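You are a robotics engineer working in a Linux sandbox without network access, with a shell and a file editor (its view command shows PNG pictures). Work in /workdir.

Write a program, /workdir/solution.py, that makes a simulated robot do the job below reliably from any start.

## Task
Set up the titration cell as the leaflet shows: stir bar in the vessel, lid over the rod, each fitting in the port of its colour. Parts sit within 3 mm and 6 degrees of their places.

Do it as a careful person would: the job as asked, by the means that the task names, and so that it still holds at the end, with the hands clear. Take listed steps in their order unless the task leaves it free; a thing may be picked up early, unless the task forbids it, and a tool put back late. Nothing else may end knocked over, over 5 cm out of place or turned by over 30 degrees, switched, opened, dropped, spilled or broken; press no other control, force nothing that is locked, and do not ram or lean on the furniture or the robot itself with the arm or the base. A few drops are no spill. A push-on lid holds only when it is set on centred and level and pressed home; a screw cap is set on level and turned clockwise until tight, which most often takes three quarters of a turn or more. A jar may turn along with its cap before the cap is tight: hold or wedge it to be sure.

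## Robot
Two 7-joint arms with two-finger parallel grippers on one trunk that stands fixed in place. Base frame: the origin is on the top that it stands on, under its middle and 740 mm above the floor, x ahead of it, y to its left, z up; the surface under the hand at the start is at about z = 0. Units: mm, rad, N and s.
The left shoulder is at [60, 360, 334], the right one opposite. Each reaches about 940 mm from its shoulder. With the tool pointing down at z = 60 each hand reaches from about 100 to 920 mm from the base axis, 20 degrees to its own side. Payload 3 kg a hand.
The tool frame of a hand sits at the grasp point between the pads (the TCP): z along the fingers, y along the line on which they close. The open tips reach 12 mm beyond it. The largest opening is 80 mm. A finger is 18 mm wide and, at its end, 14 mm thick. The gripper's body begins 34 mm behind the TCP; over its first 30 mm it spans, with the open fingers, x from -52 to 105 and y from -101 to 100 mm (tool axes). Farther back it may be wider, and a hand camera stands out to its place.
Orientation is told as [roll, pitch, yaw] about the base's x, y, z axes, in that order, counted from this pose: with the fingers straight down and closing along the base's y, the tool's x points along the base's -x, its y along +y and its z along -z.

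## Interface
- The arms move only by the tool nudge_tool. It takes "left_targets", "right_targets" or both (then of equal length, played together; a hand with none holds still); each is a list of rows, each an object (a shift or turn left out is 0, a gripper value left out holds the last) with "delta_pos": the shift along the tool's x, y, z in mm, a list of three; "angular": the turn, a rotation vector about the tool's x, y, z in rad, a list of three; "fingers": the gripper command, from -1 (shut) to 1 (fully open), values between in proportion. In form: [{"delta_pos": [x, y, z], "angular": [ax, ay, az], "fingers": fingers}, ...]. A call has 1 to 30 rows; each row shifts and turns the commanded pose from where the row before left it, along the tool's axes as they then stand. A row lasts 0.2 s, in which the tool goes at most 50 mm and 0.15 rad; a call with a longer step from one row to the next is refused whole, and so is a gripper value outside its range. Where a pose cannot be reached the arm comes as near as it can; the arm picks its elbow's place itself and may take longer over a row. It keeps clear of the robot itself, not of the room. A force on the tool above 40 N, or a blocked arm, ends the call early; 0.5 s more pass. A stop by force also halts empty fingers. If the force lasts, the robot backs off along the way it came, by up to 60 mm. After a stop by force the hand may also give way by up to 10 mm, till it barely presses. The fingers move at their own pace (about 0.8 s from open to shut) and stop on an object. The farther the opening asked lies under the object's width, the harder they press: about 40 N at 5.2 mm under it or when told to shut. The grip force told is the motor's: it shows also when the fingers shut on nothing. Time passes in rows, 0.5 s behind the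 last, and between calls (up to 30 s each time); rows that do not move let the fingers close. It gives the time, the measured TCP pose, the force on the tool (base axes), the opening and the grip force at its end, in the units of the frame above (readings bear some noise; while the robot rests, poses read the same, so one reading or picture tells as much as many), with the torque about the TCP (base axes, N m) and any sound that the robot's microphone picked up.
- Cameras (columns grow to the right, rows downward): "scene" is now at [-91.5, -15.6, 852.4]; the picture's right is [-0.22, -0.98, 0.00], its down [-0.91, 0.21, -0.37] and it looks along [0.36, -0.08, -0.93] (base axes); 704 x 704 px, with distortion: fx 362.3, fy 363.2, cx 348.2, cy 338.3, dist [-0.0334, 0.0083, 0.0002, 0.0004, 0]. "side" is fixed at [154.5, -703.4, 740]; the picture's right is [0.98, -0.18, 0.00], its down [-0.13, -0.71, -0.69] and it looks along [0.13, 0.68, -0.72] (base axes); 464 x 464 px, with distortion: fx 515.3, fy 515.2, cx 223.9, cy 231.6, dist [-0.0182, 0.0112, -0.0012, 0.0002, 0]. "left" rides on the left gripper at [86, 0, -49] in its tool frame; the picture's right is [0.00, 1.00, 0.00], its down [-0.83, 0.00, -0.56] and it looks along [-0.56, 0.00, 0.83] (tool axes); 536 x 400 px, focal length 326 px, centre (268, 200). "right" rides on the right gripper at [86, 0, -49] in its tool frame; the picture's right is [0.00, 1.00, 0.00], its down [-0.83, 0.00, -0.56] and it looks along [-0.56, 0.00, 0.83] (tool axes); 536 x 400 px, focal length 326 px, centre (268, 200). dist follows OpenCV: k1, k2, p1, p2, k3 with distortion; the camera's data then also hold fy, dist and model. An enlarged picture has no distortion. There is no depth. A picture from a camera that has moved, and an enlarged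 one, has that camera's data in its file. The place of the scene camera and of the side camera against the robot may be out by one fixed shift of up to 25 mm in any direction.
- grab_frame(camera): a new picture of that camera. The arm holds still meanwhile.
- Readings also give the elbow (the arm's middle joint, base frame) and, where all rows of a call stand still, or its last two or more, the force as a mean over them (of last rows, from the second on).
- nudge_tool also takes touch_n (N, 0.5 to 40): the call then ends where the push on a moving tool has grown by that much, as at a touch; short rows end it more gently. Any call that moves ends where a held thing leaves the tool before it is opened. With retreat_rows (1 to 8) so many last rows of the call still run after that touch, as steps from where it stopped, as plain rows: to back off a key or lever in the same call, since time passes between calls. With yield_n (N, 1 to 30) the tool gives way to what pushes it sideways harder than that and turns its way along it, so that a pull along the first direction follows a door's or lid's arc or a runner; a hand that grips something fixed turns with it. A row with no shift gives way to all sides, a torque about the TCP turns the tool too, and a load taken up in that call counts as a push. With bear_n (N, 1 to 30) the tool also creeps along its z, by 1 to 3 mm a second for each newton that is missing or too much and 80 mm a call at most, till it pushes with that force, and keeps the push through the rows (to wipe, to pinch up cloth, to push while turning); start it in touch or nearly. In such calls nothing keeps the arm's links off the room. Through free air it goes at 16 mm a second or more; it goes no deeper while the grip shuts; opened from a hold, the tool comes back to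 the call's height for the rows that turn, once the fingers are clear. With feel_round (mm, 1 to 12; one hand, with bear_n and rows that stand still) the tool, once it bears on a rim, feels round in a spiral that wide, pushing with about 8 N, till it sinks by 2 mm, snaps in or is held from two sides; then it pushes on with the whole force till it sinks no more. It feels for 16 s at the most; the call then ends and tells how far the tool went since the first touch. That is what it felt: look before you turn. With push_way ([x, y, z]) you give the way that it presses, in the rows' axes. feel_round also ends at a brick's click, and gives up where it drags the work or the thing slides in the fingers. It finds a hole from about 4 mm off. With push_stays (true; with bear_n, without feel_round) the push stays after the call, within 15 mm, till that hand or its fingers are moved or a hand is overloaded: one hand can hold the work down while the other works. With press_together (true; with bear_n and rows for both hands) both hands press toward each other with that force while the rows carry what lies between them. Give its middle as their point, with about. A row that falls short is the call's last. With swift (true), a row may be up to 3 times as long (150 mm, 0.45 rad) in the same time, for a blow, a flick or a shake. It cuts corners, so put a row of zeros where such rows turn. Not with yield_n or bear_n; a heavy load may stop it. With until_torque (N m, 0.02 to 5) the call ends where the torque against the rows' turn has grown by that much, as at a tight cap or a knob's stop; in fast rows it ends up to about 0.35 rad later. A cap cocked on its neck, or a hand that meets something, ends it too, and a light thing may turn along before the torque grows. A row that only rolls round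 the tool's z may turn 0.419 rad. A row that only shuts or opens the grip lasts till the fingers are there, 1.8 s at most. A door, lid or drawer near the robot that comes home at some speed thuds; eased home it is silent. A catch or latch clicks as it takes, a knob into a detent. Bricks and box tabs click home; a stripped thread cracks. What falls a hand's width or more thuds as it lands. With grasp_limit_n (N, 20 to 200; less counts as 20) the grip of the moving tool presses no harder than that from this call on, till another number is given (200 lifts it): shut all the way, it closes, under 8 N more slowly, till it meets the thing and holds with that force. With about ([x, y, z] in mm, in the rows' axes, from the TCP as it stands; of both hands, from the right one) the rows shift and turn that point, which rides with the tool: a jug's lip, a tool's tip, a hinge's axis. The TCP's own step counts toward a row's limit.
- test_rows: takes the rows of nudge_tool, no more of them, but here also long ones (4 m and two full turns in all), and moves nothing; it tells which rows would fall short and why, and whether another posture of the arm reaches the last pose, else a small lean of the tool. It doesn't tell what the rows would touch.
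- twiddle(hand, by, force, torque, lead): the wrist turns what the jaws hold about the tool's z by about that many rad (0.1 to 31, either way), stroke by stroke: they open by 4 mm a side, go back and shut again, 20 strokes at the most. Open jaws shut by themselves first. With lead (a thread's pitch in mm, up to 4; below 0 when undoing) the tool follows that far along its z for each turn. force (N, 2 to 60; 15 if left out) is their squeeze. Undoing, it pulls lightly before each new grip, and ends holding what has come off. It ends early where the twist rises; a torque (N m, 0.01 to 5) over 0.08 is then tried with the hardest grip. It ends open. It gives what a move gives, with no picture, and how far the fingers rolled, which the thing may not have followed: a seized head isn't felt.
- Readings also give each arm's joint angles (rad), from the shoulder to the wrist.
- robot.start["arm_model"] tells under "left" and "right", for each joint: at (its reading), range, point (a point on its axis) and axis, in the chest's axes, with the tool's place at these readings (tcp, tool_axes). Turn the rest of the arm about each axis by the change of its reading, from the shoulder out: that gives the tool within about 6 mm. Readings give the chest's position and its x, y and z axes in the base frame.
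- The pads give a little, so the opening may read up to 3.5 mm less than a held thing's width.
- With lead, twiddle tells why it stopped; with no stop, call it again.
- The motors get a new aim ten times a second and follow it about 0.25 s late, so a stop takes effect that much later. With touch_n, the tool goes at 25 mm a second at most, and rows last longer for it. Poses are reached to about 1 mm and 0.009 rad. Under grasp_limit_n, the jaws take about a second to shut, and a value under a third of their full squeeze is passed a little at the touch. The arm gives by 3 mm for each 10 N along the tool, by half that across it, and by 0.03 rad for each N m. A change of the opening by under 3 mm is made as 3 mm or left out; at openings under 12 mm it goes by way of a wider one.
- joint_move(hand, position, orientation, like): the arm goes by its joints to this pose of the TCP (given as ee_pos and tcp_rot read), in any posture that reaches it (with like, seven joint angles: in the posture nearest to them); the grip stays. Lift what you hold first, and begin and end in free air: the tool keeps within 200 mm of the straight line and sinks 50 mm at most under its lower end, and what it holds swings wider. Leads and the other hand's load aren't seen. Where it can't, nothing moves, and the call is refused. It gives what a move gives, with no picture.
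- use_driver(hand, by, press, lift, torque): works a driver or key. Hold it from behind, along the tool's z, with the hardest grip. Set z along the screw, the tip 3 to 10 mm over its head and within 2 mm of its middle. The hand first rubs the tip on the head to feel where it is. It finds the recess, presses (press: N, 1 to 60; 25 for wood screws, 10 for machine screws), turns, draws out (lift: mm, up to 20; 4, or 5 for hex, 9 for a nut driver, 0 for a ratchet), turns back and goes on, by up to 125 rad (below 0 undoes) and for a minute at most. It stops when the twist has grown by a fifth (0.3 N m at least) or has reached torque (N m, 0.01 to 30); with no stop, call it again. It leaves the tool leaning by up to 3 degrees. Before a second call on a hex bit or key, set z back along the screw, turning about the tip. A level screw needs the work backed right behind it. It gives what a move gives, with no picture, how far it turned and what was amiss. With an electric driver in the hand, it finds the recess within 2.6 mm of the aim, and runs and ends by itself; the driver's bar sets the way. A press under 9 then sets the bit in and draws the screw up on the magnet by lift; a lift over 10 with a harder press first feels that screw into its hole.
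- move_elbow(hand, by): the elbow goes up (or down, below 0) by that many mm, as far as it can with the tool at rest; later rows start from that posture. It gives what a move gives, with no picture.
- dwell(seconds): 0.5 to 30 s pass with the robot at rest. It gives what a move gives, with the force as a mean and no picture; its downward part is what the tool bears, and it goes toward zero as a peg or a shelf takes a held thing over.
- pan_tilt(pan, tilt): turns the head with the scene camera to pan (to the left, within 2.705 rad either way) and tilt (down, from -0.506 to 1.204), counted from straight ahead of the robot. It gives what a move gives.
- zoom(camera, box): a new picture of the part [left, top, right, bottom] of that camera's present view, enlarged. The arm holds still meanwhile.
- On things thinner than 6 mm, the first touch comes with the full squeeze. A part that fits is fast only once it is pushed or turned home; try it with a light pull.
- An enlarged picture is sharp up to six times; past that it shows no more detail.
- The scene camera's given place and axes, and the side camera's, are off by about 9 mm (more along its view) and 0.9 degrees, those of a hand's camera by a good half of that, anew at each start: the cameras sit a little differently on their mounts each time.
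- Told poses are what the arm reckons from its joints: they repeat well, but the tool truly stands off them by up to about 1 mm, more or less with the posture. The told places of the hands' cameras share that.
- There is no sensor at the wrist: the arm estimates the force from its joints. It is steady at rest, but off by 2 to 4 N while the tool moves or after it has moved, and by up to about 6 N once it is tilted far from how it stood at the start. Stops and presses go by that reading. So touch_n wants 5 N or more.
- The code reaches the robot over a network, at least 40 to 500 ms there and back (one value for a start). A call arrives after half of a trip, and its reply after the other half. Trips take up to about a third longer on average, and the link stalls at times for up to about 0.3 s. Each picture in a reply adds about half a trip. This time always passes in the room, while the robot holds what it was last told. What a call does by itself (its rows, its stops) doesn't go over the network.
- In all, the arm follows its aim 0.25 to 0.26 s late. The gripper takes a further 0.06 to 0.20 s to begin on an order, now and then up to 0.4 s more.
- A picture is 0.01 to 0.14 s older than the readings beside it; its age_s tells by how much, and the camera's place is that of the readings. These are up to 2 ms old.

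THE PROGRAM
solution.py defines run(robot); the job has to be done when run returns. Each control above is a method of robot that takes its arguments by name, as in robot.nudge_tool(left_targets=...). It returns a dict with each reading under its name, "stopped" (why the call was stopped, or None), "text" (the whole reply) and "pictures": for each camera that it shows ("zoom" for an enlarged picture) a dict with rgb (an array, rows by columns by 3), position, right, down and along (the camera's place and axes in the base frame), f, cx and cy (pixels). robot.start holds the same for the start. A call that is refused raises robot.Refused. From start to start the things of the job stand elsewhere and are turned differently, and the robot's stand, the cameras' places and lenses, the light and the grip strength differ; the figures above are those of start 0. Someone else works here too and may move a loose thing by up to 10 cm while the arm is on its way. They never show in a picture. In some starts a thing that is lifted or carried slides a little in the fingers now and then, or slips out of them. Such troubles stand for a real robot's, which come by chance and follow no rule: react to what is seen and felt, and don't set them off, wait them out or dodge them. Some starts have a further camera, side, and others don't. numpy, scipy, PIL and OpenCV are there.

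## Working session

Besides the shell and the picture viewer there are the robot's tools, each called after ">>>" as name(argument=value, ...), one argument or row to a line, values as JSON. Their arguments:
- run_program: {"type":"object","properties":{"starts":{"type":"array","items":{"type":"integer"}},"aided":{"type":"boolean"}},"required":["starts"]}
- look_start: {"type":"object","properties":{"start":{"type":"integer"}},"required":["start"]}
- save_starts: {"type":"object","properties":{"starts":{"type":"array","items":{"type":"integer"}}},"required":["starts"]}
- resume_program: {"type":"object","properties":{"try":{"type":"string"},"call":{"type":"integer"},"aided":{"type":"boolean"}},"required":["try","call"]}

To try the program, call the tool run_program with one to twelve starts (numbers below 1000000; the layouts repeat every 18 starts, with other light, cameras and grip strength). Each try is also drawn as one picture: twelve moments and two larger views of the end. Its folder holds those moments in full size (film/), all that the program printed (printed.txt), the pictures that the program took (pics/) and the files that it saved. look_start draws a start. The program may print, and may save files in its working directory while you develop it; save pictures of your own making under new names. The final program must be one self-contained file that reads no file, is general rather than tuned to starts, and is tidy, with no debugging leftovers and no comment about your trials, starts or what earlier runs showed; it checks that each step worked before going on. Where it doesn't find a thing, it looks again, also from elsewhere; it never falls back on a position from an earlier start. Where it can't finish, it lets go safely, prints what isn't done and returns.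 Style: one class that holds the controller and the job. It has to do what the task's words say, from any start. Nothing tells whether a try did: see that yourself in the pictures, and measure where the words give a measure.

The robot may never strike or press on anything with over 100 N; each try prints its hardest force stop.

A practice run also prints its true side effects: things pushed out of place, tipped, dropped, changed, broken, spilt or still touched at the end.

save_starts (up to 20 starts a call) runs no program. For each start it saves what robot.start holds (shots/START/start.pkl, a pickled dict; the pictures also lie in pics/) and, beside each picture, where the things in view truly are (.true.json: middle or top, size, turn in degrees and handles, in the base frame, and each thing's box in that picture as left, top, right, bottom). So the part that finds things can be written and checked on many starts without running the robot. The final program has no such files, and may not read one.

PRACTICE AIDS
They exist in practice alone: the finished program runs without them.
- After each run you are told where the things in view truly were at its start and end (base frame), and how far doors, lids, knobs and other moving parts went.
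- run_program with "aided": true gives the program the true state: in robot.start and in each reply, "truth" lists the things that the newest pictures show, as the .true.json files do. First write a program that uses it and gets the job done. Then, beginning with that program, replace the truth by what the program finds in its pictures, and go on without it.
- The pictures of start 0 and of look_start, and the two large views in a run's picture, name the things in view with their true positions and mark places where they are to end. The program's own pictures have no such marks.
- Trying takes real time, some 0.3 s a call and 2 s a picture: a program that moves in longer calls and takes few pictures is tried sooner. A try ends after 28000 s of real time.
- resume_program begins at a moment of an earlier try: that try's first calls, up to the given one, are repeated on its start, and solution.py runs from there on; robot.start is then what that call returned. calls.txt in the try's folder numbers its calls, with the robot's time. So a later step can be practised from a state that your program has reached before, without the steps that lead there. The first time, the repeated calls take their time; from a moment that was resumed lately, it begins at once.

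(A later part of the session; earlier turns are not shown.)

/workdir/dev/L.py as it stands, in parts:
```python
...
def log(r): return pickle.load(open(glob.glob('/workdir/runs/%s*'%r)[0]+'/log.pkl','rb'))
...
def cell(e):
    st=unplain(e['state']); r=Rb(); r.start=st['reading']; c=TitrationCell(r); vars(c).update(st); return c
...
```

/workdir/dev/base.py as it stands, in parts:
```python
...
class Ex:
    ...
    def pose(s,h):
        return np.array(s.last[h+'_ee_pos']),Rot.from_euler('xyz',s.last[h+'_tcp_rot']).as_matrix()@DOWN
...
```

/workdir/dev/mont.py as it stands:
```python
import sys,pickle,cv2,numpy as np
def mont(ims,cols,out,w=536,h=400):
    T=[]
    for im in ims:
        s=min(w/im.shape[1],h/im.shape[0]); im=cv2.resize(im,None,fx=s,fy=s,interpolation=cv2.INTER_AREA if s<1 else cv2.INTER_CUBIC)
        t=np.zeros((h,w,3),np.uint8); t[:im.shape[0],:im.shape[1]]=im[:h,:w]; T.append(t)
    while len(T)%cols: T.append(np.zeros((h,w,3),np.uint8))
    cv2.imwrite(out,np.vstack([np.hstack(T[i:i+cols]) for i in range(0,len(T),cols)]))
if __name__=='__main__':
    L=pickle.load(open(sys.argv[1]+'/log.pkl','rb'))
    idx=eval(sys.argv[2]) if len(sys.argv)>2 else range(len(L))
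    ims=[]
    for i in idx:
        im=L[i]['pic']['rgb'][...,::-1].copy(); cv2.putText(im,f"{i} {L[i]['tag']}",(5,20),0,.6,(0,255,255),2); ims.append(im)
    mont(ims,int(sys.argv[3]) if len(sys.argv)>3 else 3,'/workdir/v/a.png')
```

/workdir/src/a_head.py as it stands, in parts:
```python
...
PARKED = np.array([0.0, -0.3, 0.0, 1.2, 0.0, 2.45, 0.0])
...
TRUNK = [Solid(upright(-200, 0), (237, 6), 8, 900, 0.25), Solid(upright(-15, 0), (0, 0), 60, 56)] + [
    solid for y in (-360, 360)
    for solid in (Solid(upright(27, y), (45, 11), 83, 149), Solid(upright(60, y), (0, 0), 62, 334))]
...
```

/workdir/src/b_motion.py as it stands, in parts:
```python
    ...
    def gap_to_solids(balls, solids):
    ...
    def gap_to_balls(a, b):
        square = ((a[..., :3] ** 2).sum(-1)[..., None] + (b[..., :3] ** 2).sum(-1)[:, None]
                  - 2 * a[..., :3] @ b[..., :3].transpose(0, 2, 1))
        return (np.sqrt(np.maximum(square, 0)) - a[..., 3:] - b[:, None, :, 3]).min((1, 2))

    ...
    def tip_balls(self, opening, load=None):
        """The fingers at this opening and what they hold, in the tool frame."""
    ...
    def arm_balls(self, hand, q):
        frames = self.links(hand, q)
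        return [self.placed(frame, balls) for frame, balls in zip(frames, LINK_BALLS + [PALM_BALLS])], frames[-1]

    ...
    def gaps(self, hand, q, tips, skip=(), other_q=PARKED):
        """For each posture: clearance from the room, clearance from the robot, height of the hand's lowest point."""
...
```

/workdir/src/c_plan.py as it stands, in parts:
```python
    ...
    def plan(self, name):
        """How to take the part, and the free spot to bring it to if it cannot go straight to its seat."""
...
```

>>> run_program(
  starts=[18,36,14,4,8,16,3,7],
  aided=true,
)

```text
start 18: the program ran to its end; ended at 519 s after 438 calls; force stops 0; side effects: none; picture: runs/015_start18/film.png
truly, at the start (base frame, mm): cell stand middle [249.0, -35.0, 70.0], turned -105.0 degrees; titration vessel middle [397.0, 10.0, 43.0], turned 157.0 degrees; long stir bar middle [457.0, 176.0, 5.0], turned -99.0 degrees; cell lid middle [146.0, 184.0, 19.0], turned -161.0 degrees; electrode sleeve middle [214.0, -216.0, 98.0], turned -69.0 degrees; glass electrode middle [270.0, -366.0, 79.0], turned -69.0 degrees; dosing tip middle [242.0, -291.0, 81.0], turned -69.0 degrees; temperature probe middle [256.0, -328.0, 83.0], turned -69.0 degrees; drying tube middle [285.0, -403.0, 117.0], turned -69.0 degrees; port stopper middle [228.0, -253.0, 107.0], turned -69.0 degrees; leaflet middle [580.0, -74.0, 133.0], turned -87.0 degrees; fitting holder middle [249.0, -310.0, 49.0], turned -69.0 degrees; keeper disc middle [418.0, -525.0, 12.0], turned -90.0 degrees; slotted carrier middle [273.0, -525.0, 18.0], turned -90.0 degrees; leaflet middle [622.0, -690.0, 133.0], turned -90.0 degrees; basket foot middle [278.0, -690.0, 74.0], turned -90.0 degrees
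truly, at the end (base frame, mm): cell stand middle [249.0, -35.0, 70.0], turned -105.0 degrees; titration vessel middle [397.0, 10.0, 43.0], turned 157.0 degrees; long stir bar middle [378.0, 299.0, 5.0], turned -81.0 degrees; cell lid middle [146.0, 184.0, 19.0], turned -161.0 degrees; electrode sleeve middle [214.0, -216.0, 98.0], turned -69.0 degrees; glass electrode middle [270.0, -366.0, 79.0], turned -69.0 degrees; dosing tip middle [242.0, -291.0, 81.0], turned -69.0 degrees; temperature probe middle [256.0, -328.0, 83.0], turned -69.0 degrees; drying tube middle [285.0, -403.0, 117.0], turned -69.0 degrees; port stopper middle [228.0, -253.0, 107.0], turned -69.0 degrees; leaflet middle [580.0, -74.0, 133.0], turned -87.0 degrees
110 .......(0,-12/-15)...........(29,1/0)....
82 ....(1,7/-3).(-0,-2/-4)...(3,-1/37)....(-5,1/0)........(1,0/-24)....(1,7/-3).(13,-0/0).....(-1,182/0)(7,3/-50).(-0,1/-5).....(13,-1/2).

start 36: the program ran to its end; ended at 666 s after 437 calls; force stops 0; side effects: none; picture: runs/015_start36/film.png
truly, at the start (base frame, mm): cell stand middle [249.0, -35.0, 70.0], turned -105.0 degrees; titration vessel middle [397.0, 10.0, 43.0], turned 157.0 degrees; long stir bar middle [457.0, 176.0, 5.0], turned -99.0 degrees; cell lid middle [146.0, 184.0, 19.0], turned -161.0 degrees; electrode sleeve middle [214.0, -216.0, 98.0], turned -69.0 degrees; glass electrode middle [270.0, -366.0, 79.0], turned -69.0 degrees; dosing tip middle [242.0, -291.0, 81.0], turned -69.0 degrees; temperature probe middle [256.0, -328.0, 83.0], turned -69.0 degrees; drying tube middle [285.0, -403.0, 117.0], turned -69.0 degrees; port stopper middle [228.0, -253.0, 107.0], turned -69.0 degrees; leaflet middle [580.0, -74.0,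 133.0], turned -87.0 degrees; fitting holder middle [249.0, -310.0, 49.0], turned -69.0 degrees; keeper disc middle [418.0, -525.0, 12.0], turned -90.0 degrees; slotted carrier middle [273.0, -525.0, 18.0], turned -90.0 degrees
truly, at the end (base frame, mm): cell stand middle [249.0, -35.0, 70.0], turned -105.0 degrees; titration vessel middle [397.0, 10.0, 43.0], turned 157.0 degrees; long stir bar middle [381.0, 302.0, 5.0], turned -83.0 degrees; cell lid middle [146.0, 184.0, 19.0], turned -161.0 degrees; electrode sleeve middle [214.0, -216.0, 98.0], turned -69.0 degrees; glass electrode middle [270.0, -366.0, 79.0], turned -69.0 degrees; dosing tip middle [242.0, -291.0, 81.0], turned -69.0 degrees; temperature probe middle [256.0, -328.0, 83.0], turned -69.0 degrees; drying tube middle [285.0, -403.0, 117.0], turned -69.0 degrees; port stopper middle [228.0, -253.0, 107.0], turned -69.0 degrees; leaflet middle [580.0, -74.0, 133.0], turned -87.0 degrees
110 .........(-3,-11/7).....(-6,-4/-7)........
82 .....(-3,1/0)................................(-5,-10/7)....(0,20/0)...(-3,2/-3)

start 14: the program ran to its end; ended at 270 s after 152 calls; force stops 0; side effects: none; picture: runs/015_start14/film.png
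truly, at the start (base frame, mm): cell stand middle [174.0, 198.0, 70.0], turned -130.0 degrees; titration vessel middle [317.0, 423.0, 43.0], turned -172.0 degrees; long stir bar middle [469.0, 370.0, 5.0], turned 71.0 degrees; cell lid middle [352.0, 293.0, 19.0], turned -95.0 degrees; electrode sleeve middle [275.0, 16.0, 98.0], turned -75.0 degrees; glass electrode middle [316.0, -139.0, 79.0], turned -75.0 degrees; dosing tip middle [296.0, -61.0, 81.0], turned -75.0 degrees; temperature probe middle [306.0, -100.0, 83.0], turned -75.0 degrees; drying tube middle [327.0, -177.0, 117.0], turned -75.0 degrees; port stopper middle [286.0, -23.0, 107.0], turned -75.0 degrees; leaflet middle [622.0, 150.0, 133.0], turned -90.0 degrees; fitting holder middle [301.0, -81.0, 49.0], turned -75.0 degrees
truly, at the end (base frame, mm): cell stand middle [174.0, 198.0, 70.0], turned -130.0 degrees; titration vessel middle [165.0, 206.0, 67.0], turned -69.0 degrees; long stir bar middle [471.0, 378.0, 5.0], turned 71.0 degrees; cell lid middle [352.0, 293.0, 19.0], turned -95.0 degrees; electrode sleeve middle [275.0, 16.0, 98.0], turned -75.0 degrees; glass electrode middle [316.0, -139.0, 79.0], turned -75.0 degrees; dosing tip middle [296.0, -61.0, 81.0], turned -75.0 degrees; temperature probe middle [306.0, -100.0, 83.0], turned -75.0 degrees; drying tube middle [327.0, -177.0, 117.0], turned -75.0 degrees; port stopper middle [286.0, -23.0, 107.0], turned -75.0 degrees
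layout 14
calib left 3
calib right 3
stir bar: the grip on the stir bar failed
stir bar: the grip on the stir bar failed
stir bar: the grip on the stir bar failed
stir bar: the grip on the stir bar failed
stir bar: the grip on the stir bar failed
stir bar: the grip on the stir bar failed
stir bar: the grip on the stir bar failed
stir bar: the grip on the stir bar failed
not done: ['stir bar', 'lid', 'sleeve', 'stopper', 'temperature probe', 'dosing tip', 'drying tube', 'electrode']
t 269.5 calls 152 pics 38 cpu 28

start 4: the program ran to its end; ended at 248 s after 178 calls; force stops 1, the hardest at 40 N; side effects: cell glass is still touched; picture: runs/015_start4/film.png
truly, at the start (base frame, mm): cell stand middle [408.0, 224.0, 70.0], turned 58.0 degrees; titration vessel middle [166.0, 515.0, 43.0], turned 152.0 degrees; long stir bar middle [158.0, 675.0, 5.0], turned -1.0 degrees; cell lid middle [324.0, 493.0, 19.0], turned -138.0 degrees; electrode sleeve middle [236.0, 327.0, 98.0], turned -91.0 degrees; glass electrode middle [232.0, 167.0, 79.0], turned -91.0 degrees; dosing tip middle [234.0, 247.0, 81.0], turned -91.0 degrees; temperature probe middle [233.0, 207.0, 83.0], turned -91.0 degrees; drying tube middle [232.0, 127.0, 117.0], turned -91.0 degrees; port stopper middle [235.0, 287.0, 107.0], turned -91.0 degrees; fitting holder middle [234.0, 227.0, 49.0], turned -91.0 degrees; leaflet middle [619.0, 394.0, 133.0], turned -91.0 degrees
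truly, at the end (base frame, mm): cell stand middle [408.0, 224.0, 70.0], turned 58.0 degrees; titration vessel middle [335.0, 360.0, 727.0], turned 147.0 degrees; long stir bar middle [345.0, 359.0, 691.0], turned 1.0 degrees; cell lid middle [317.0, 488.0, 19.0], turned -137.0 degrees; electrode sleeve middle [236.0, 327.0, 98.0], turned -91.0 degrees; glass electrode middle [232.0, 167.0, 79.0], turned -91.0 degrees; dosing tip middle [234.0, 247.0, 81.0], turned -91.0 degrees; temperature probe middle [233.0, 207.0, 83.0], turned -91.0 degrees; drying tube middle [232.0, 127.0, 117.0], turned -91.0 degrees; port stopper middle [235.0, 287.0, 107.0], turned -91.0 degrees
layout 4
calib left 5
calib right 5
relayed stir bar
seated stir bar [-0.6   0.62 59.  ] 0 -135.0
lid: the fingers met something beside the lid
lid: the fingers met something beside the lid
lid: the fingers met something beside the lid
lid: the fingers met something beside the lid
lid: the fingers met something beside the lid
lid: the fingers met something beside the lid
lid: the fingers met something beside the lid
lid: the left hand met something
not done: ['lid', 'sleeve', 'stopper', 'temperature probe', 'dosing tip', 'drying tube', 'electrode']
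t 248.0 calls 178 pics 53 cpu 23

start 8: the program ran to its end; ended at 304 s after 210 calls; force stops 1, the hardest at 40 N; side effects: cell glass is still touched; picture: runs/015_start8/film.png
truly, at the start (base frame, mm): cell stand middle [380.0, 46.0, 70.0], turned -98.0 degrees; titration vessel middle [150.0, 65.0, 43.0], turned 38.0 degrees; long stir bar middle [194.0, 282.0, 5.0], turned 6.0 degrees; cell lid middle [343.0, 212.0, 19.0], turned 140.0 degrees; electrode sleeve middle [233.0, -62.0, 98.0], turned -120.0 degrees; glass electrode middle [154.0, -202.0, 79.0], turned -120.0 degrees; dosing tip middle [193.0, -132.0, 81.0], turned -120.0 degrees; temperature probe middle [174.0, -167.0, 83.0], turned -120.0 degrees; drying tube middle [134.0, -236.0, 117.0], turned -120.0 degrees; port stopper middle [213.0, -97.0, 107.0], turned -120.0 degrees; leaflet middle [593.0, 116.0, 133.0], turned -84.0 degrees; leaflet middle [622.0, -590.0, 133.0], turned -90.0 degrees; keeper disc middle [418.0, -425.0, 12.0], turned -90.0 degrees
truly, at the end (base frame, mm): cell stand middle [380.0, 46.0, 70.0], turned -98.0 degrees; titration vessel middle [336.0, -359.0, 728.0], turned 1.0 degrees; long stir bar middle [337.0, -353.0, 693.0], turned 179.0 degrees; cell lid middle [344.0, 213.0, 19.0], turned 140.0 degrees; electrode sleeve middle [233.0, -62.0, 98.0], turned -120.0 degrees; glass electrode middle [154.0, -202.0, 79.0], turned -120.0 degrees; dosing tip middle [193.0, -132.0, 81.0], turned -120.0 degrees; temperature probe middle [174.0, -167.0, 83.0], turned -120.0 degrees; drying tube middle [134.0, -236.0, 117.0], turned -120.0 degrees; port stopper middle [213.0, -97.0, 107.0], turned -120.0 degrees
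layout 8
calib left 5
calib right 5
stir bar: the grip on the stir bar failed
MOVED stir bar [194. 282.   5.] [184. 297.   5.] t 141.4
TILTED {'name': 'long stir bar', 'centre': [184.0, 297.0, 5.0], 'size': [30.0, 10.0, 10.0], 'yaw': -51.0, 'tilt': 180, 'foot_top_z': [0.0, 10.0]}
stir bar: the stir bar is not where it was
TILTED {'name': 'long stir bar', 'centre': [184.0, 297.0, 5.0], 'size': [30.0, 10.0, 10.0], 'yaw': -51.0, 'tilt': 180, 'foot_top_z': [0.0, 10.0]}
SLID stir bar [-0.48  0.37  0.23] tilt 180 open 8.7 t 158.7
SLID stir bar [ 1.29  0.47 -0.6 ] tilt 180 open 8.7 t 166.7
relayed stir bar
TILTED {'name': 'long stir bar', 'centre': [360.0, -120.0, 5.0], 'size': [30.0, 10.0, 10.0], 'yaw': 30.0, 'tilt': 180, 'foot_top_z': [0.0, 10.0]}
TILTED {'name': 'long stir bar', 'centre': [360.0, -120.0, 5.0], 'size': [30.0, 10.0, 10.0], 'yaw': 30.0, 'tilt': 180, 'foot_top_z': [0.0, 10.0]}
TILTED {'name': 'long stir bar', 'centre': [360.0, -120.0, 5.0], 'size': [30.0, 10.0, 10.0], 'yaw': 30.0, 'tilt': 180, 'foot_top_z': [0.0, 10.0]}
SLID stir bar [0.48 0.01 0.3 ] tilt 180 open 8.7 t 192.1
SLID stir bar [ 0.5   0.07 -0.2 ] tilt 180 open 8.7 t 200.6
SLID stir bar [-0.12  0.01 -0.1 ] tilt 180 open 8.7 t 202.4
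seated stir bar [-0.62 -0.74 60.  ] 180 240.0
lid: the fingers met something beside the lid
lid: the fingers met something beside the lid
lid: the fingers met something beside the lid
lid: the fingers met something beside the lid
lid: the fingers met something beside the lid
lid: the fingers met something beside the lid
lid: the fingers met something beside the lid
lid: the fingers met something beside the lid
not done: ['lid', 'sleeve', 'stopper', 'temperature probe', 'dosing tip', 'drying tube', 'electrode']
t 303.6 calls 210 pics 57 cpu 29

start 16: the program ran to its end; ended at 237 s after 158 calls; force stops 0; side effects: cell glass is still touched; picture: runs/015_start16/film.png
truly, at the start (base frame, mm): cell stand middle [268.0, 165.0, 70.0], turned -173.0 degrees; titration vessel middle [121.0, -131.0, 43.0], turned -135.0 degrees; long stir bar middle [90.0, 192.0, 5.0], turned 55.0 degrees; cell lid middle [248.0, 411.0, 19.0], turned -93.0 degrees; electrode sleeve middle [235.0, -38.0, 98.0], turned -71.0 degrees; glass electrode middle [287.0, -189.0, 79.0], turned -71.0 degrees; dosing tip middle [261.0, -114.0, 81.0], turned -71.0 degrees; temperature probe middle [274.0, -152.0, 83.0], turned -71.0 degrees; drying tube middle [301.0, -227.0, 117.0], turned -71.0 degrees; port stopper middle [248.0, -76.0, 107.0], turned -71.0 degrees; leaflet middle [518.0, -104.0, 133.0], turned -96.0 degrees; fitting holder middle [268.0, -133.0, 49.0], turned -71.0 degrees
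truly, at the end (base frame, mm): cell stand middle [268.0, 165.0, 70.0], turned -173.0 degrees; titration vessel middle [335.0, -359.0, 727.0], turned 15.0 degrees; long stir bar middle [348.0, -374.0, 690.0], turned 54.0 degrees; cell lid middle [248.0, 411.0, 19.0], turned -93.0 degrees; electrode sleeve middle [235.0, -38.0, 98.0], turned -71.0 degrees; glass electrode middle [287.0, -189.0, 79.0], turned -71.0 degrees; dosing tip middle [261.0, -114.0, 81.0], turned -71.0 degrees; temperature probe middle [274.0, -152.0, 83.0], turned -71.0 degrees; drying tube middle [301.0, -227.0, 117.0], turned -71.0 degrees; port stopper middle [248.0, -76.0, 107.0], turned -71.0 degrees
layout 16
calib left 5
calib right 5
relayed stir bar
seated stir bar [ 0.52 -0.41 60.  ] 0 60.0
REFUSED joint_move it found no way there; nothing moved
lid: the right hand met something
REFUSED joint_move it found no way there; nothing moved
lid: the right arm was stopped on its way
REFUSED joint_move it found no way there; nothing moved
lid: the right arm was stopped on its way
REFUSED joint_move it found no way there; nothing moved
lid: the right arm was stopped on its way
REFUSED joint_move it found no way there; nothing moved
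lid: the right arm was stopped on its way
REFUSED joint_move it found no way there; nothing moved
lid: the right arm was stopped on its way
REFUSED joint_move it found no way there; nothing moved
lid: the right arm was stopped on its way
REFUSED joint_move it found no way there; nothing moved
lid: the right arm was stopped on its way
not done: ['lid', 'sleeve', 'stopper', 'temperature probe', 'dosing tip', 'drying tube', 'electrode']
t 237.2 calls 158 pics 39 cpu 33

start 3: the program ran to its end; ended at 277 s after 162 calls; force stops 0; side effects: cell glass is still touched; picture: runs/015_start3/film.png
truly, at the start (base frame, mm): cell stand middle [400.0, -61.0, 70.0], turned -156.0 degrees; titration vessel middle [416.0, 239.0, 43.0], turned 66.0 degrees; long stir bar middle [195.0, 210.0, 5.0], turned 20.0 degrees; cell lid middle [190.0, 405.0, 19.0], turned 175.0 degrees; electrode sleeve middle [170.0, 42.0, 98.0], turned -87.0 degrees; glass electrode middle [179.0, -117.0, 79.0], turned -87.0 degrees; dosing tip middle [174.0, -37.0, 81.0], turned -87.0 degrees; temperature probe middle [176.0, -77.0, 83.0], turned -87.0 degrees; drying tube middle [181.0, -157.0, 117.0], turned -87.0 degrees; port stopper middle [172.0, 3.0, 107.0], turned -87.0 degrees; leaflet middle [618.0, 78.0, 133.0], turned -92.0 degrees; keeper disc middle [418.0, -425.0, 12.0], turned -90.0 degrees; slotted carrier middle [273.0, -425.0, 18.0], turned -90.0 degrees; leaflet middle [622.0, -590.0, 133.0], turned -90.0 degrees; fitting holder middle [175.0, -57.0, 49.0], turned -87.0 degrees
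truly, at the end (base frame, mm): cell stand middle [400.0, -61.0, 70.0], turned -156.0 degrees; titration vessel middle [335.0, -359.0, 727.0], turned -90.0 degrees; long stir bar middle [353.0, -356.0, 690.0], turned -84.0 degrees; cell lid middle [239.0, 371.0, 19.0], turned 179.0 degrees; electrode sleeve middle [170.0, 42.0, 98.0], turned -87.0 degrees; glass electrode middle [179.0, -117.0, 79.0], turned -87.0 degrees; dosing tip middle [174.0, -37.0, 81.0], turned -87.0 degrees; temperature probe middle [176.0, -77.0, 83.0], turned -87.0 degrees; drying tube middle [181.0, -157.0, 117.0], turned -87.0 degrees; port stopper middle [172.0, 3.0, 107.0], turned -87.0 degrees
layout 3
calib left 5
calib right 5
seated stir bar [-0.92 -0.42 60.  ] 0 300.0
lid: the grip on the lid failed
MOVED lid [191.31 419.94   0.  ] [239.26 385.     0.  ] t 157.4
lid: the lid is not where it was
REFUSED joint_move it found no way there; nothing moved
lid: the fingers met something beside the lid
lid: the fingers met something beside the lid
lid: the right arm finds no free way
lid: the right hand met something
lid: the right hand met something
lid: the right hand met something
not done: ['lid', 'sleeve', 'stopper', 'temperature probe', 'dosing tip', 'drying tube', 'electrode']
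t 276.8 calls 162 pics 42 cpu 53

start 7: the program ran to its end; ended at 218 s after 137 calls; force stops 0; side effects: cell glass is still touched; picture: runs/015_start7/film.png
truly, at the start (base frame, mm): cell stand middle [308.0, 72.0, 70.0], turned -6.0 degrees; titration vessel middle [29.0, 112.0, 43.0], turned -49.0 degrees; long stir bar middle [463.0, 237.0, 5.0], turned -81.0 degrees; cell lid middle [310.0, 272.0, 19.0], turned 44.0 degrees; electrode sleeve middle [302.0, -100.0, 98.0], turned -67.0 degrees; glass electrode middle [364.0, -247.0, 79.0], turned -67.0 degrees; dosing tip middle [333.0, -174.0, 81.0], turned -67.0 degrees; temperature probe middle [348.0, -211.0, 83.0], turned -67.0 degrees; drying tube middle [379.0, -284.0, 117.0], turned -67.0 degrees; port stopper middle [317.0, -137.0, 107.0], turned -67.0 degrees; fitting holder middle [340.0, -192.0, 49.0], turned -67.0 degrees; leaflet middle [565.0, -38.0, 133.0], turned -92.0 degrees; keeper disc middle [368.0, -475.0, 12.0], turned -90.0 degrees; slotted carrier middle [223.0, -475.0, 18.0], turned -90.0 degrees; leaflet middle [572.0, -640.0, 133.0], turned -90.0 degrees
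truly, at the end (base frame, mm): cell stand middle [308.0, 72.0, 70.0], turned -6.0 degrees; titration vessel middle [335.0, 360.0, 726.0], turned 30.0 degrees; long stir bar middle [338.0, 366.0, 692.0], turned 0.0 degrees; cell lid middle [308.0, 74.0, 57.0], turned -6.0 degrees; electrode sleeve middle [302.0, -100.0, 98.0], turned -67.0 degrees; glass electrode middle [364.0, -247.0, 79.0], turned -67.0 degrees; dosing tip middle [333.0, -174.0, 81.0], turned -67.0 degrees; temperature probe middle [348.0, -211.0, 83.0], turned -67.0 degrees; drying tube middle [379.0, -284.0, 117.0], turned -67.0 degrees; port stopper middle [317.0, -137.0, 107.0], turned -67.0 degrees
layout 7
calib left 5
calib right 5
vessel: the vessel does not go down into its place
seated stir bar [-0.69  0.43 60.  ] 0 -135.0
sleeve: no arm can take the sleeve
sleeve: no arm can take the sleeve
sleeve: no arm can take the sleeve
sleeve: no arm can take the sleeve
sleeve: no arm can take the sleeve
sleeve: no arm can take the sleeve
sleeve: no arm can take the sleeve
sleeve: no arm can take the sleeve
not done: ['sleeve', 'stopper', 'temperature probe', 'dosing tip', 'drying tube', 'electrode']
t 217.4 calls 137 pics 40 cpu 32
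```

```bash
cd /workdir/dev && cat > tr.py <<'E'
from L import *
L=log(sys.argv[1]); a,b=int(sys.argv[2]),int(sys.argv[3]); name=sys.argv[4] if len(sys.argv)>4 else 'zzz'
for i,e in list(enumerate(L))[a:b]:
    r=e.get('reply',{}); t=[t for t in r.get('truth',None) or [] if name in t['name']]
    h=e['args'].get('hand') or e['args'].get('camera') or ('left' if 'left_targets' in e['args'] else 'right')
    f=lambda k,d=0:' '.join('%.*f'%(d,v) for v in np.atleast_1d(r[h+k])) if h+k in r else ''
    print(i,e['call'][:4],h[0],'<'.join(e['stack'][1:3]),e.get('t'),'|',f('_ee_pos',1),'|',f('_tcp_rot',2),'|',f('_opening',1),'F',f('_ft_force'),[('%d %d %d'%tuple(x['centre']),x['yaw'],x['tilt']) for x in t] or '',(r.get('stopped') or '')[:70], e.get('refused',''),r.get('sound',''))
E
python3 - <<'E'
from L import *
for r in ('015_start7','015_start8','015_start16'):
    L=log(r); print(r,[(i,e['stack'][1]) for i,e in enumerate(L) if e.get('refused') or (e['stack'][0]=='set_fingers')])
E
python3 tr.py 015_start7 64 84 vessel
```

```text
015_start7 [(56, 'take'), (65, 'take'), (83, 'put'), (87, 'take'), (96, 'take'), (106, 'put'), (110, 'take'), (120, 'take'), (130, 'put')]
015_start8 [(59, 'take'), (67, 'take'), (78, 'put'), (82, 'take'), (90, 'take'), (91, 'take'), (93, 'take'), (97, 'take'), (105, 'take'), (116, 'put'), (120, 'take'), (128, 'take'), (138, 'put'), (142, 'take'), (151, 'take'), (159, 'take'), (167, 'take'), (175, 'take'), (183, 'take'), (191, 'take'), (199, 'take')]
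015_start16 [(50, 'take'), (60, 'take'), (72, 'put'), (75, 'take'), (88, 'take'), (99, 'put'), (103, 'take'), (110, 'take'), (119, 'put'), (123, 'take'), (125, 'reach'), (135, 'take'), (136, 'reach'), (138, 'take'), (139, 'reach'), (141, 'take'), (142, 'reach'), (144, 'take'), (145, 'reach'), (147, 'take'), (148, 'reach'), (150, 'take'), (151, 'reach'), (153, 'take'), (154, 'reach')]
64 nudg r take<install 95.3 | 28.9 111.7 70.2 | 0.00 0.00 2.02 | 80.0 F -0 1 -2 [('29 112 43', -49.0, 0)]   
65 nudg r take<install 96.9 | 29.0 111.7 70.2 | 0.00 0.00 2.02 | 71.0 F -0 0 -2 [('29 112 43', -49.0, 0)]   
66 nudg r withdraw<take 99.7 | 29.6 111.6 229.8 | 0.00 0.00 2.02 | 71.0 F -0 0 -1 [('29 112 202', -49.0, 0)]   
67 grab r take<install 99.7 |  |  |  F  [('29 112 202', -49.0, 0)]   
68 join r reach<close_in 104.0 | 331.5 111.0 355.4 | -0.14 0.31 1.04 | 71.0 F -2 1 -4 [('331 102 329', -105.0, 20)]   
69 join r reach<close_in 106.1 | 263.0 39.5 218.1 | -0.14 0.16 1.18 | 71.0 F 1 3 -2 [('265 34 191', -98.0, 12)]   
70 join r reach<close_in 107.4 | 306.5 59.6 214.0 | -0.00 -0.01 0.95 | 71.0 F -0 0 -2 [('307 60 186', -111.0, 0)]   
71 grab r close_in<put 107.4 |  |  |  F  [('307 60 186', -111.0, 0)]   
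72 nudg r close_in<put 109.0 | 306.7 59.9 121.3 | -0.00 -0.00 0.95 | 71.0 F 1 1 -4 [('307 60 94', -111.0, 0)]   
73 grab r close_in<put 109.0 |  |  |  F  [('307 60 93', -111.0, 0)]   
74 nudg r close_in<put 110.1 | 306.7 59.5 121.3 | -0.00 0.00 0.94 | 71.0 F 1 1 -4 [('307 60 94', -111.0, 0)]   
75 nudg r put<install 112.1 | 306.6 59.5 101.7 | -0.00 0.00 0.95 | 71.0 F -1 1 -4 [('307 60 74', -111.0, 0)] stopped in row 7 (right hand): the force on the tool changed by as muc  
76 nudg r withdraw<put 114.4 | 306.5 59.6 214.1 | -0.00 0.00 0.94 | 71.0 F -1 -0 -3 [('307 60 186', -111.0, 0)]   
77 join r reach<close_in 116.1 | 306.6 59.8 213.9 | -0.00 0.00 0.94 | 71.0 F -1 -1 -3 [('307 60 186', -111.0, 0)]   
78 grab r close_in<put 116.1 |  |  |  F  [('307 60 186', -111.0, 0)]   
79 nudg r close_in<put 117.7 | 306.8 59.5 121.1 | -0.00 -0.00 0.94 | 71.0 F 2 1 -3 [('307 60 93', -111.0, 0)]   
80 grab r close_in<put 117.7 |  |  |  F  [('307 60 94', -111.0, 0)]   
81 nudg r close_in<put 118.7 | 306.8 59.3 121.4 | -0.00 0.00 0.94 | 71.0 F 2 1 -3 [('307 60 94', -111.0, 0)]   
82 nudg r put<install 121.2 | 306.7 59.3 94.2 | 0.00 0.00 0.95 | 71.0 F 1 -1 0 [('307 60 67', -111.0, 0)] stopped in row 9 (right hand): the force on the tool changed by as muc  
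83 nudg r put<install 122.3 | 306.7 59.4 94.2 | 0.00 0.00 0.95 | 80.0 F 1 -0 -0 [('307 60 67', -111.0, 0)]   
```

```bash
cd /workdir/dev && python3 tr.py 015_start8 87 93 stir; python3 tr.py 015_start16 123 139 lid; python3 tr.py 015_start3 112 124 lid
```

```text
87 grab r close_in<take 125.6 |  |  |  F  [('194 282 5', 6.0, 0)]   
88 nudg r close_in<take 126.7 | 195.2 280.4 76.4 | -0.00 -0.25 2.20 | 48.1 F -0 -3 -3 [('194 282 5', 6.0, 0)]   
89 nudg r take<install 129.8 | 194.6 280.8 16.7 | -0.00 -0.25 2.20 | 48.1 F -0 -2 -1 [('194 282 5', 6.0, 0)]   
90 nudg r take<install 131.2 | 196.6 280.7 20.4 | -0.01 -0.25 2.20 | 0.0 F 0 -3 -2 [('185 297 5', -51.0, 180)] stopped in row 1 (right hand): the force on the tool passed its limit   
91 nudg r take<install 132.5 | 195.6 281.4 19.8 | -0.00 -0.25 2.20 | 48.8 F -0 -2 -2 [('184 297 5', -51.0, 180)]   
92 nudg r withdraw<take 135.9 | 196.1 282.3 215.6 | -0.00 -0.25 2.20 | 48.8 F -0 -3 -3 [('184 297 5', -51.0, 180)]   
123 nudg r take<install 198.9 | 266.3 177.5 221.8 | 0.00 0.00 -1.97 | 11.5 F -1 -1 -3 [('248 411 19', -93.0, 0)]   
124 join r reach<close_in 202.0 | 389.4 226.0 365.3 | 0.54 -0.03 -2.48 | 11.5 F 0 -1 -2 [('248 411 19', -93.0, 0)]   
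125 join r reach<close_in None |  |  |  F    it found no way there; nothing moved 
126 nudg r <genexpr><travel 203.4 | 360.7 268.9 339.4 | 0.46 -0.01 -2.42 | 11.5 F -0 0 -1 [('248 411 19', -93.0, 0)]   
127 nudg r <genexpr><travel 204.6 | 332.3 306.2 315.0 | 0.37 0.01 -2.38 | 11.5 F 0 -1 -1 [('248 411 19', -93.0, 0)]   
128 nudg r <genexpr><travel 205.6 | 304.3 338.7 290.5 | 0.28 0.03 -2.37 | 11.5 F -1 -1 -0 [('248 411 19', -93.0, 0)]   
129 nudg r <genexpr><travel 206.7 | 277.9 367.2 265.7 | 0.18 0.03 -2.37 | 11.5 F 1 -1 -2 [('248 411 19', -93.0, 0)]   
130 nudg r <genexpr><travel 207.6 | 253.6 392.2 241.0 | 0.09 0.02 -2.38 | 11.5 F 0 -4 -2 [('248 411 19', -93.0, 0)]   
131 nudg r <genexpr><travel 209.9 | 233.7 411.1 212.7 | 0.00 0.00 -2.41 | 11.5 F -2 0 0 [('248 411 19', -93.0, 0)]   
132 grab r close_in<take 209.9 |  |  |  F  [('248 411 19', -93.0, 0)]   
133 nudg r close_in<take 210.9 | 233.8 411.1 212.7 | 0.00 0.00 -2.41 | 11.5 F -1 0 0 [('248 411 19', -93.0, 0)]   
134 nudg r withdraw<close_in 212.7 | 232.9 410.8 278.6 | 0.00 0.00 -2.41 | 11.5 F -1 -2 -1 [('248 411 19', -93.0, 0)]   
135 nudg r take<install 214.0 | 233.1 410.7 278.6 | 0.00 0.00 -2.41 | 11.5 F -1 -2 -1 [('248 411 19', -93.0, 0)]   
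136 join r reach<close_in None |  |  |  F    it found no way there; nothing moved 
137 nudg r <genexpr><travel 215.0 | 232.2 409.1 289.8 | 0.00 0.01 -2.41 | 11.5 F -1 -1 -0 [('248 411 19', -93.0, 0)]   
138 nudg r take<install 216.4 | 232.5 409.1 289.3 | 0.00 0.01 -2.41 | 11.5 F 0 -0 -1 [('248 411 19', -93.0, 0)]   Traceback (most recent call last):
  File "/workdir/dev/tr.py", line 2, in <module>
    L=log(sys.argv[1]); a,b=int(sys.argv[2]),int(sys.argv[3]); name=sys.argv[4] if len(sys.argv)>4 else 'zzz'
  File "/workdir/dev/L.py", line 11, in log
    def log(r): return pickle.load(open(glob.glob('/workdir/runs/%s*'%r)[0]+'/log.pkl','rb'))
                                   ~~~~^^^^^^^^^^^^^^^^^^^^^^^^^^^^^^^^^^^^^^^^^^^^^^^^^^^^^
FileNotFoundError: [Errno 2] No such file or directory: '/workdir/runs/015_start36/log.pkl'
```

```bash
cd /workdir/dev && sed -i "s#glob.glob('/workdir/runs/%s\*'%r)\[0\]+'/log.pkl'#'/workdir/runs/%s/log.pkl'%r#" L.py && python3 - <<'E'
from L import *
L=log('015_start16')
for i in (131,133,137): print({k:v for k,v in L[i]['reply'].items() if not k.startswith(('left','right','chest','head','truth','text'))}, [l for l in L[i]['reply']['text'].split('\n') if not l.startswith(('left','right_','chest','head'))])
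c=cell(L[132]); print(L[125]['args'])
q=np.array([L[131]['reply']['right_joint angles'],L[137]['reply']['right_joint angles'],L[125]['args']['like']])
print(q, np.array(c.gaps('right',q,c.tip_balls(26))))
parts,tool=c.arm_balls('right',q); op,ot=c.arm_balls('left',PARKED)
for i,p in enumerate(parts): print(i,[c.gap_to_balls(p,o) for o in op[:3]],c.gap_to_solids(p,TRUNK[2:]),c.gap_to_solids(p,TRUNK[:1]))
way,g,s=c.plan('lid'); print(way.cost,way.hand,way.pose.p,way.q,way.above)
print(np.array(c.gaps('right',np.linspace(way.q,way.above,8),c.tip_balls(26))))
E
python3 tr.py 015_start3 108 120 lid
```

```text
{'stopped': None, 't': 209.9} ['t: 209.9', "right joints allow a turn about the tool's z of: [1.92, -1.396]"]
{'stopped': None, 't': 210.9} ['t: 210.9', 'right hand out of reach, approached as far as the arm can: row 1 (row 1: the arm would meet the other arm; short by 24.0 mm and 0.0 rad)', "right joints allow a turn about the tool's z of: [1.92, -1.396]"]
{'stopped': None, 't': 215.0} ['t: 215.0', 'right hand out of reach, approached as far as the arm can: row 1 (row 1: the arm is stretched; short by 11.0 mm and 0.0 rad)', "right joints allow a turn about the tool's z of: [1.92, -0.524]"]
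{'hand': 'right', 'position': [233.01892005298686, 411.7800392116314, 213.00053159573034], 'like': [0.9156211515279213, 1.3294177277103694, 1.314078907741958, 0.7511561665907281, -1.2203170237250458, 1.577245400648105, -2.2380149926702586], 'orientation': [-9.874454061087334e-07, 3.114306167173453e-06, -2.4085546005507537]}
[[ 0.9   1.49  1.68  0.75 -1.59  1.71 -2.22]
 [ 1.08  1.36  1.67  0.45 -1.57  1.8  -2.34]
 [ 0.92  1.33  1.31  0.75 -1.22  1.58 -2.24]] [[ 96.24  98.28  95.49]
 [ 30.92  31.72  30.77]
 [200.11 278.35 201.  ]]
0 [array([479.94, 491.27, 480.82]), array([554.55, 565.45, 555.4 ]), array([667.78, 677.43, 668.53])] [-53. -53. -53.] [242.09 251.71 242.81]
1 [array([244.85, 211.8 , 257.  ]), array([334.7 , 292.9 , 322.89]), array([430.94, 392.32, 412.16])] [-26.43 -23.55 -22.53] [161.58 114.7  173.87]
2 [array([131.54, 128.34, 135.56]), array([194.18, 169.8 , 189.84]), array([338.05, 279.32, 317.8 ])] [182.4  184.65 187.62] [219.98 183.42 221.88]
3 [array([32.18, 78.11, 31.76]), array([34.06, 36.02, 31.79]), array([239.75, 162.27, 238.13])] [ 55.18 121.58  54.74] [268.76 262.33 268.91]
4 [array([59.99, 87.03, 59.93]), array([91.63, 87.97, 91.67]), array([233.72, 167.1 , 233.1 ])] [ 68.35 104.73  68.59] [373.25 375.38 372.54]
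5 [array([30.92, 31.72, 30.77]), array([102.83,  78.99, 102.39]), array([340.84, 267.07, 339.92])] [60.11 70.44 60.25] [420.58 428.01 421.05]
6.41599632745597 right [233.02 411.79  33.  ] [ 0.94  1.57  1.22  0.73 -1.3   1.34 -2.24] [ 0.92  1.33  1.31  0.75 -1.22  1.58 -2.24]
[[  2.    27.69  53.46  79.26  90.74  91.53  93.12  95.49]
 [  6.47   7.11   7.6    7.87   7.56  11.55  19.89  30.77]
 [ 21.    46.69  72.46  98.26 124.05 149.8  175.46 201.  ]]
108 grab l close_in<take 157.4 |  |  |  F  [('239 370 19', 179.0, 0)]   
109 nudg r take<install 163.8 | 338.2 -360.3 742.2 | 0.00 0.21 0.00 | 11.9 F 2 1 1 [('239 370 19', 179.0, 0)]   
110 join l reach<close_in 167.9 | 496.8 440.3 232.5 | -0.56 0.60 2.21 | 26.0 F -0 0 0 [('239 370 19', 179.0, 0)]   
111 join l reach<close_in 170.6 | 357.0 52.9 227.9 | -0.06 0.56 0.40 | 26.0 F 2 1 2 [('239 370 19', 179.0, 0)]   
112 join l reach<close_in 172.4 | 449.7 145.2 500.5 | -0.14 0.35 -0.03 | 26.0 F 1 -0 0 [('239 370 19', 179.0, 0)]   
113 join l reach<close_in 174.3 | 338.0 360.3 743.4 | 0.00 0.21 0.00 | 26.0 F 0 -1 0 [('239 370 19', 179.0, 0)]   
114 join r reach<close_in 176.5 | 569.8 18.3 443.3 | 0.01 0.39 1.66 | 11.9 F 1 -1 -1 [('239 370 19', 179.0, 0)]   
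115 join r reach<close_in None |  |  |  F    it found no way there; nothing moved 
116 nudg r <genexpr><travel 178.2 | 552.3 96.6 379.8 | 0.07 0.37 1.97 | 11.9 F -0 -1 -1 [('239 370 19', 179.0, 0)]   
117 nudg r <genexpr><travel 179.8 | 517.9 170.9 315.2 | 0.11 0.32 2.28 | 11.9 F 2 0 0 [('239 370 19', 179.0, 0)]   
118 nudg r <genexpr><travel 181.4 | 466.0 238.8 252.8 | 0.13 0.24 2.58 | 11.9 F 1 1 -0 [('239 370 19', 179.0, 0)]   
119 nudg r <genexpr><travel 183.0 | 400.4 299.3 194.2 | 0.12 0.16 2.86 | 11.9 F -1 -1 -1 [('239 370 19', 179.0, 0)]   
```

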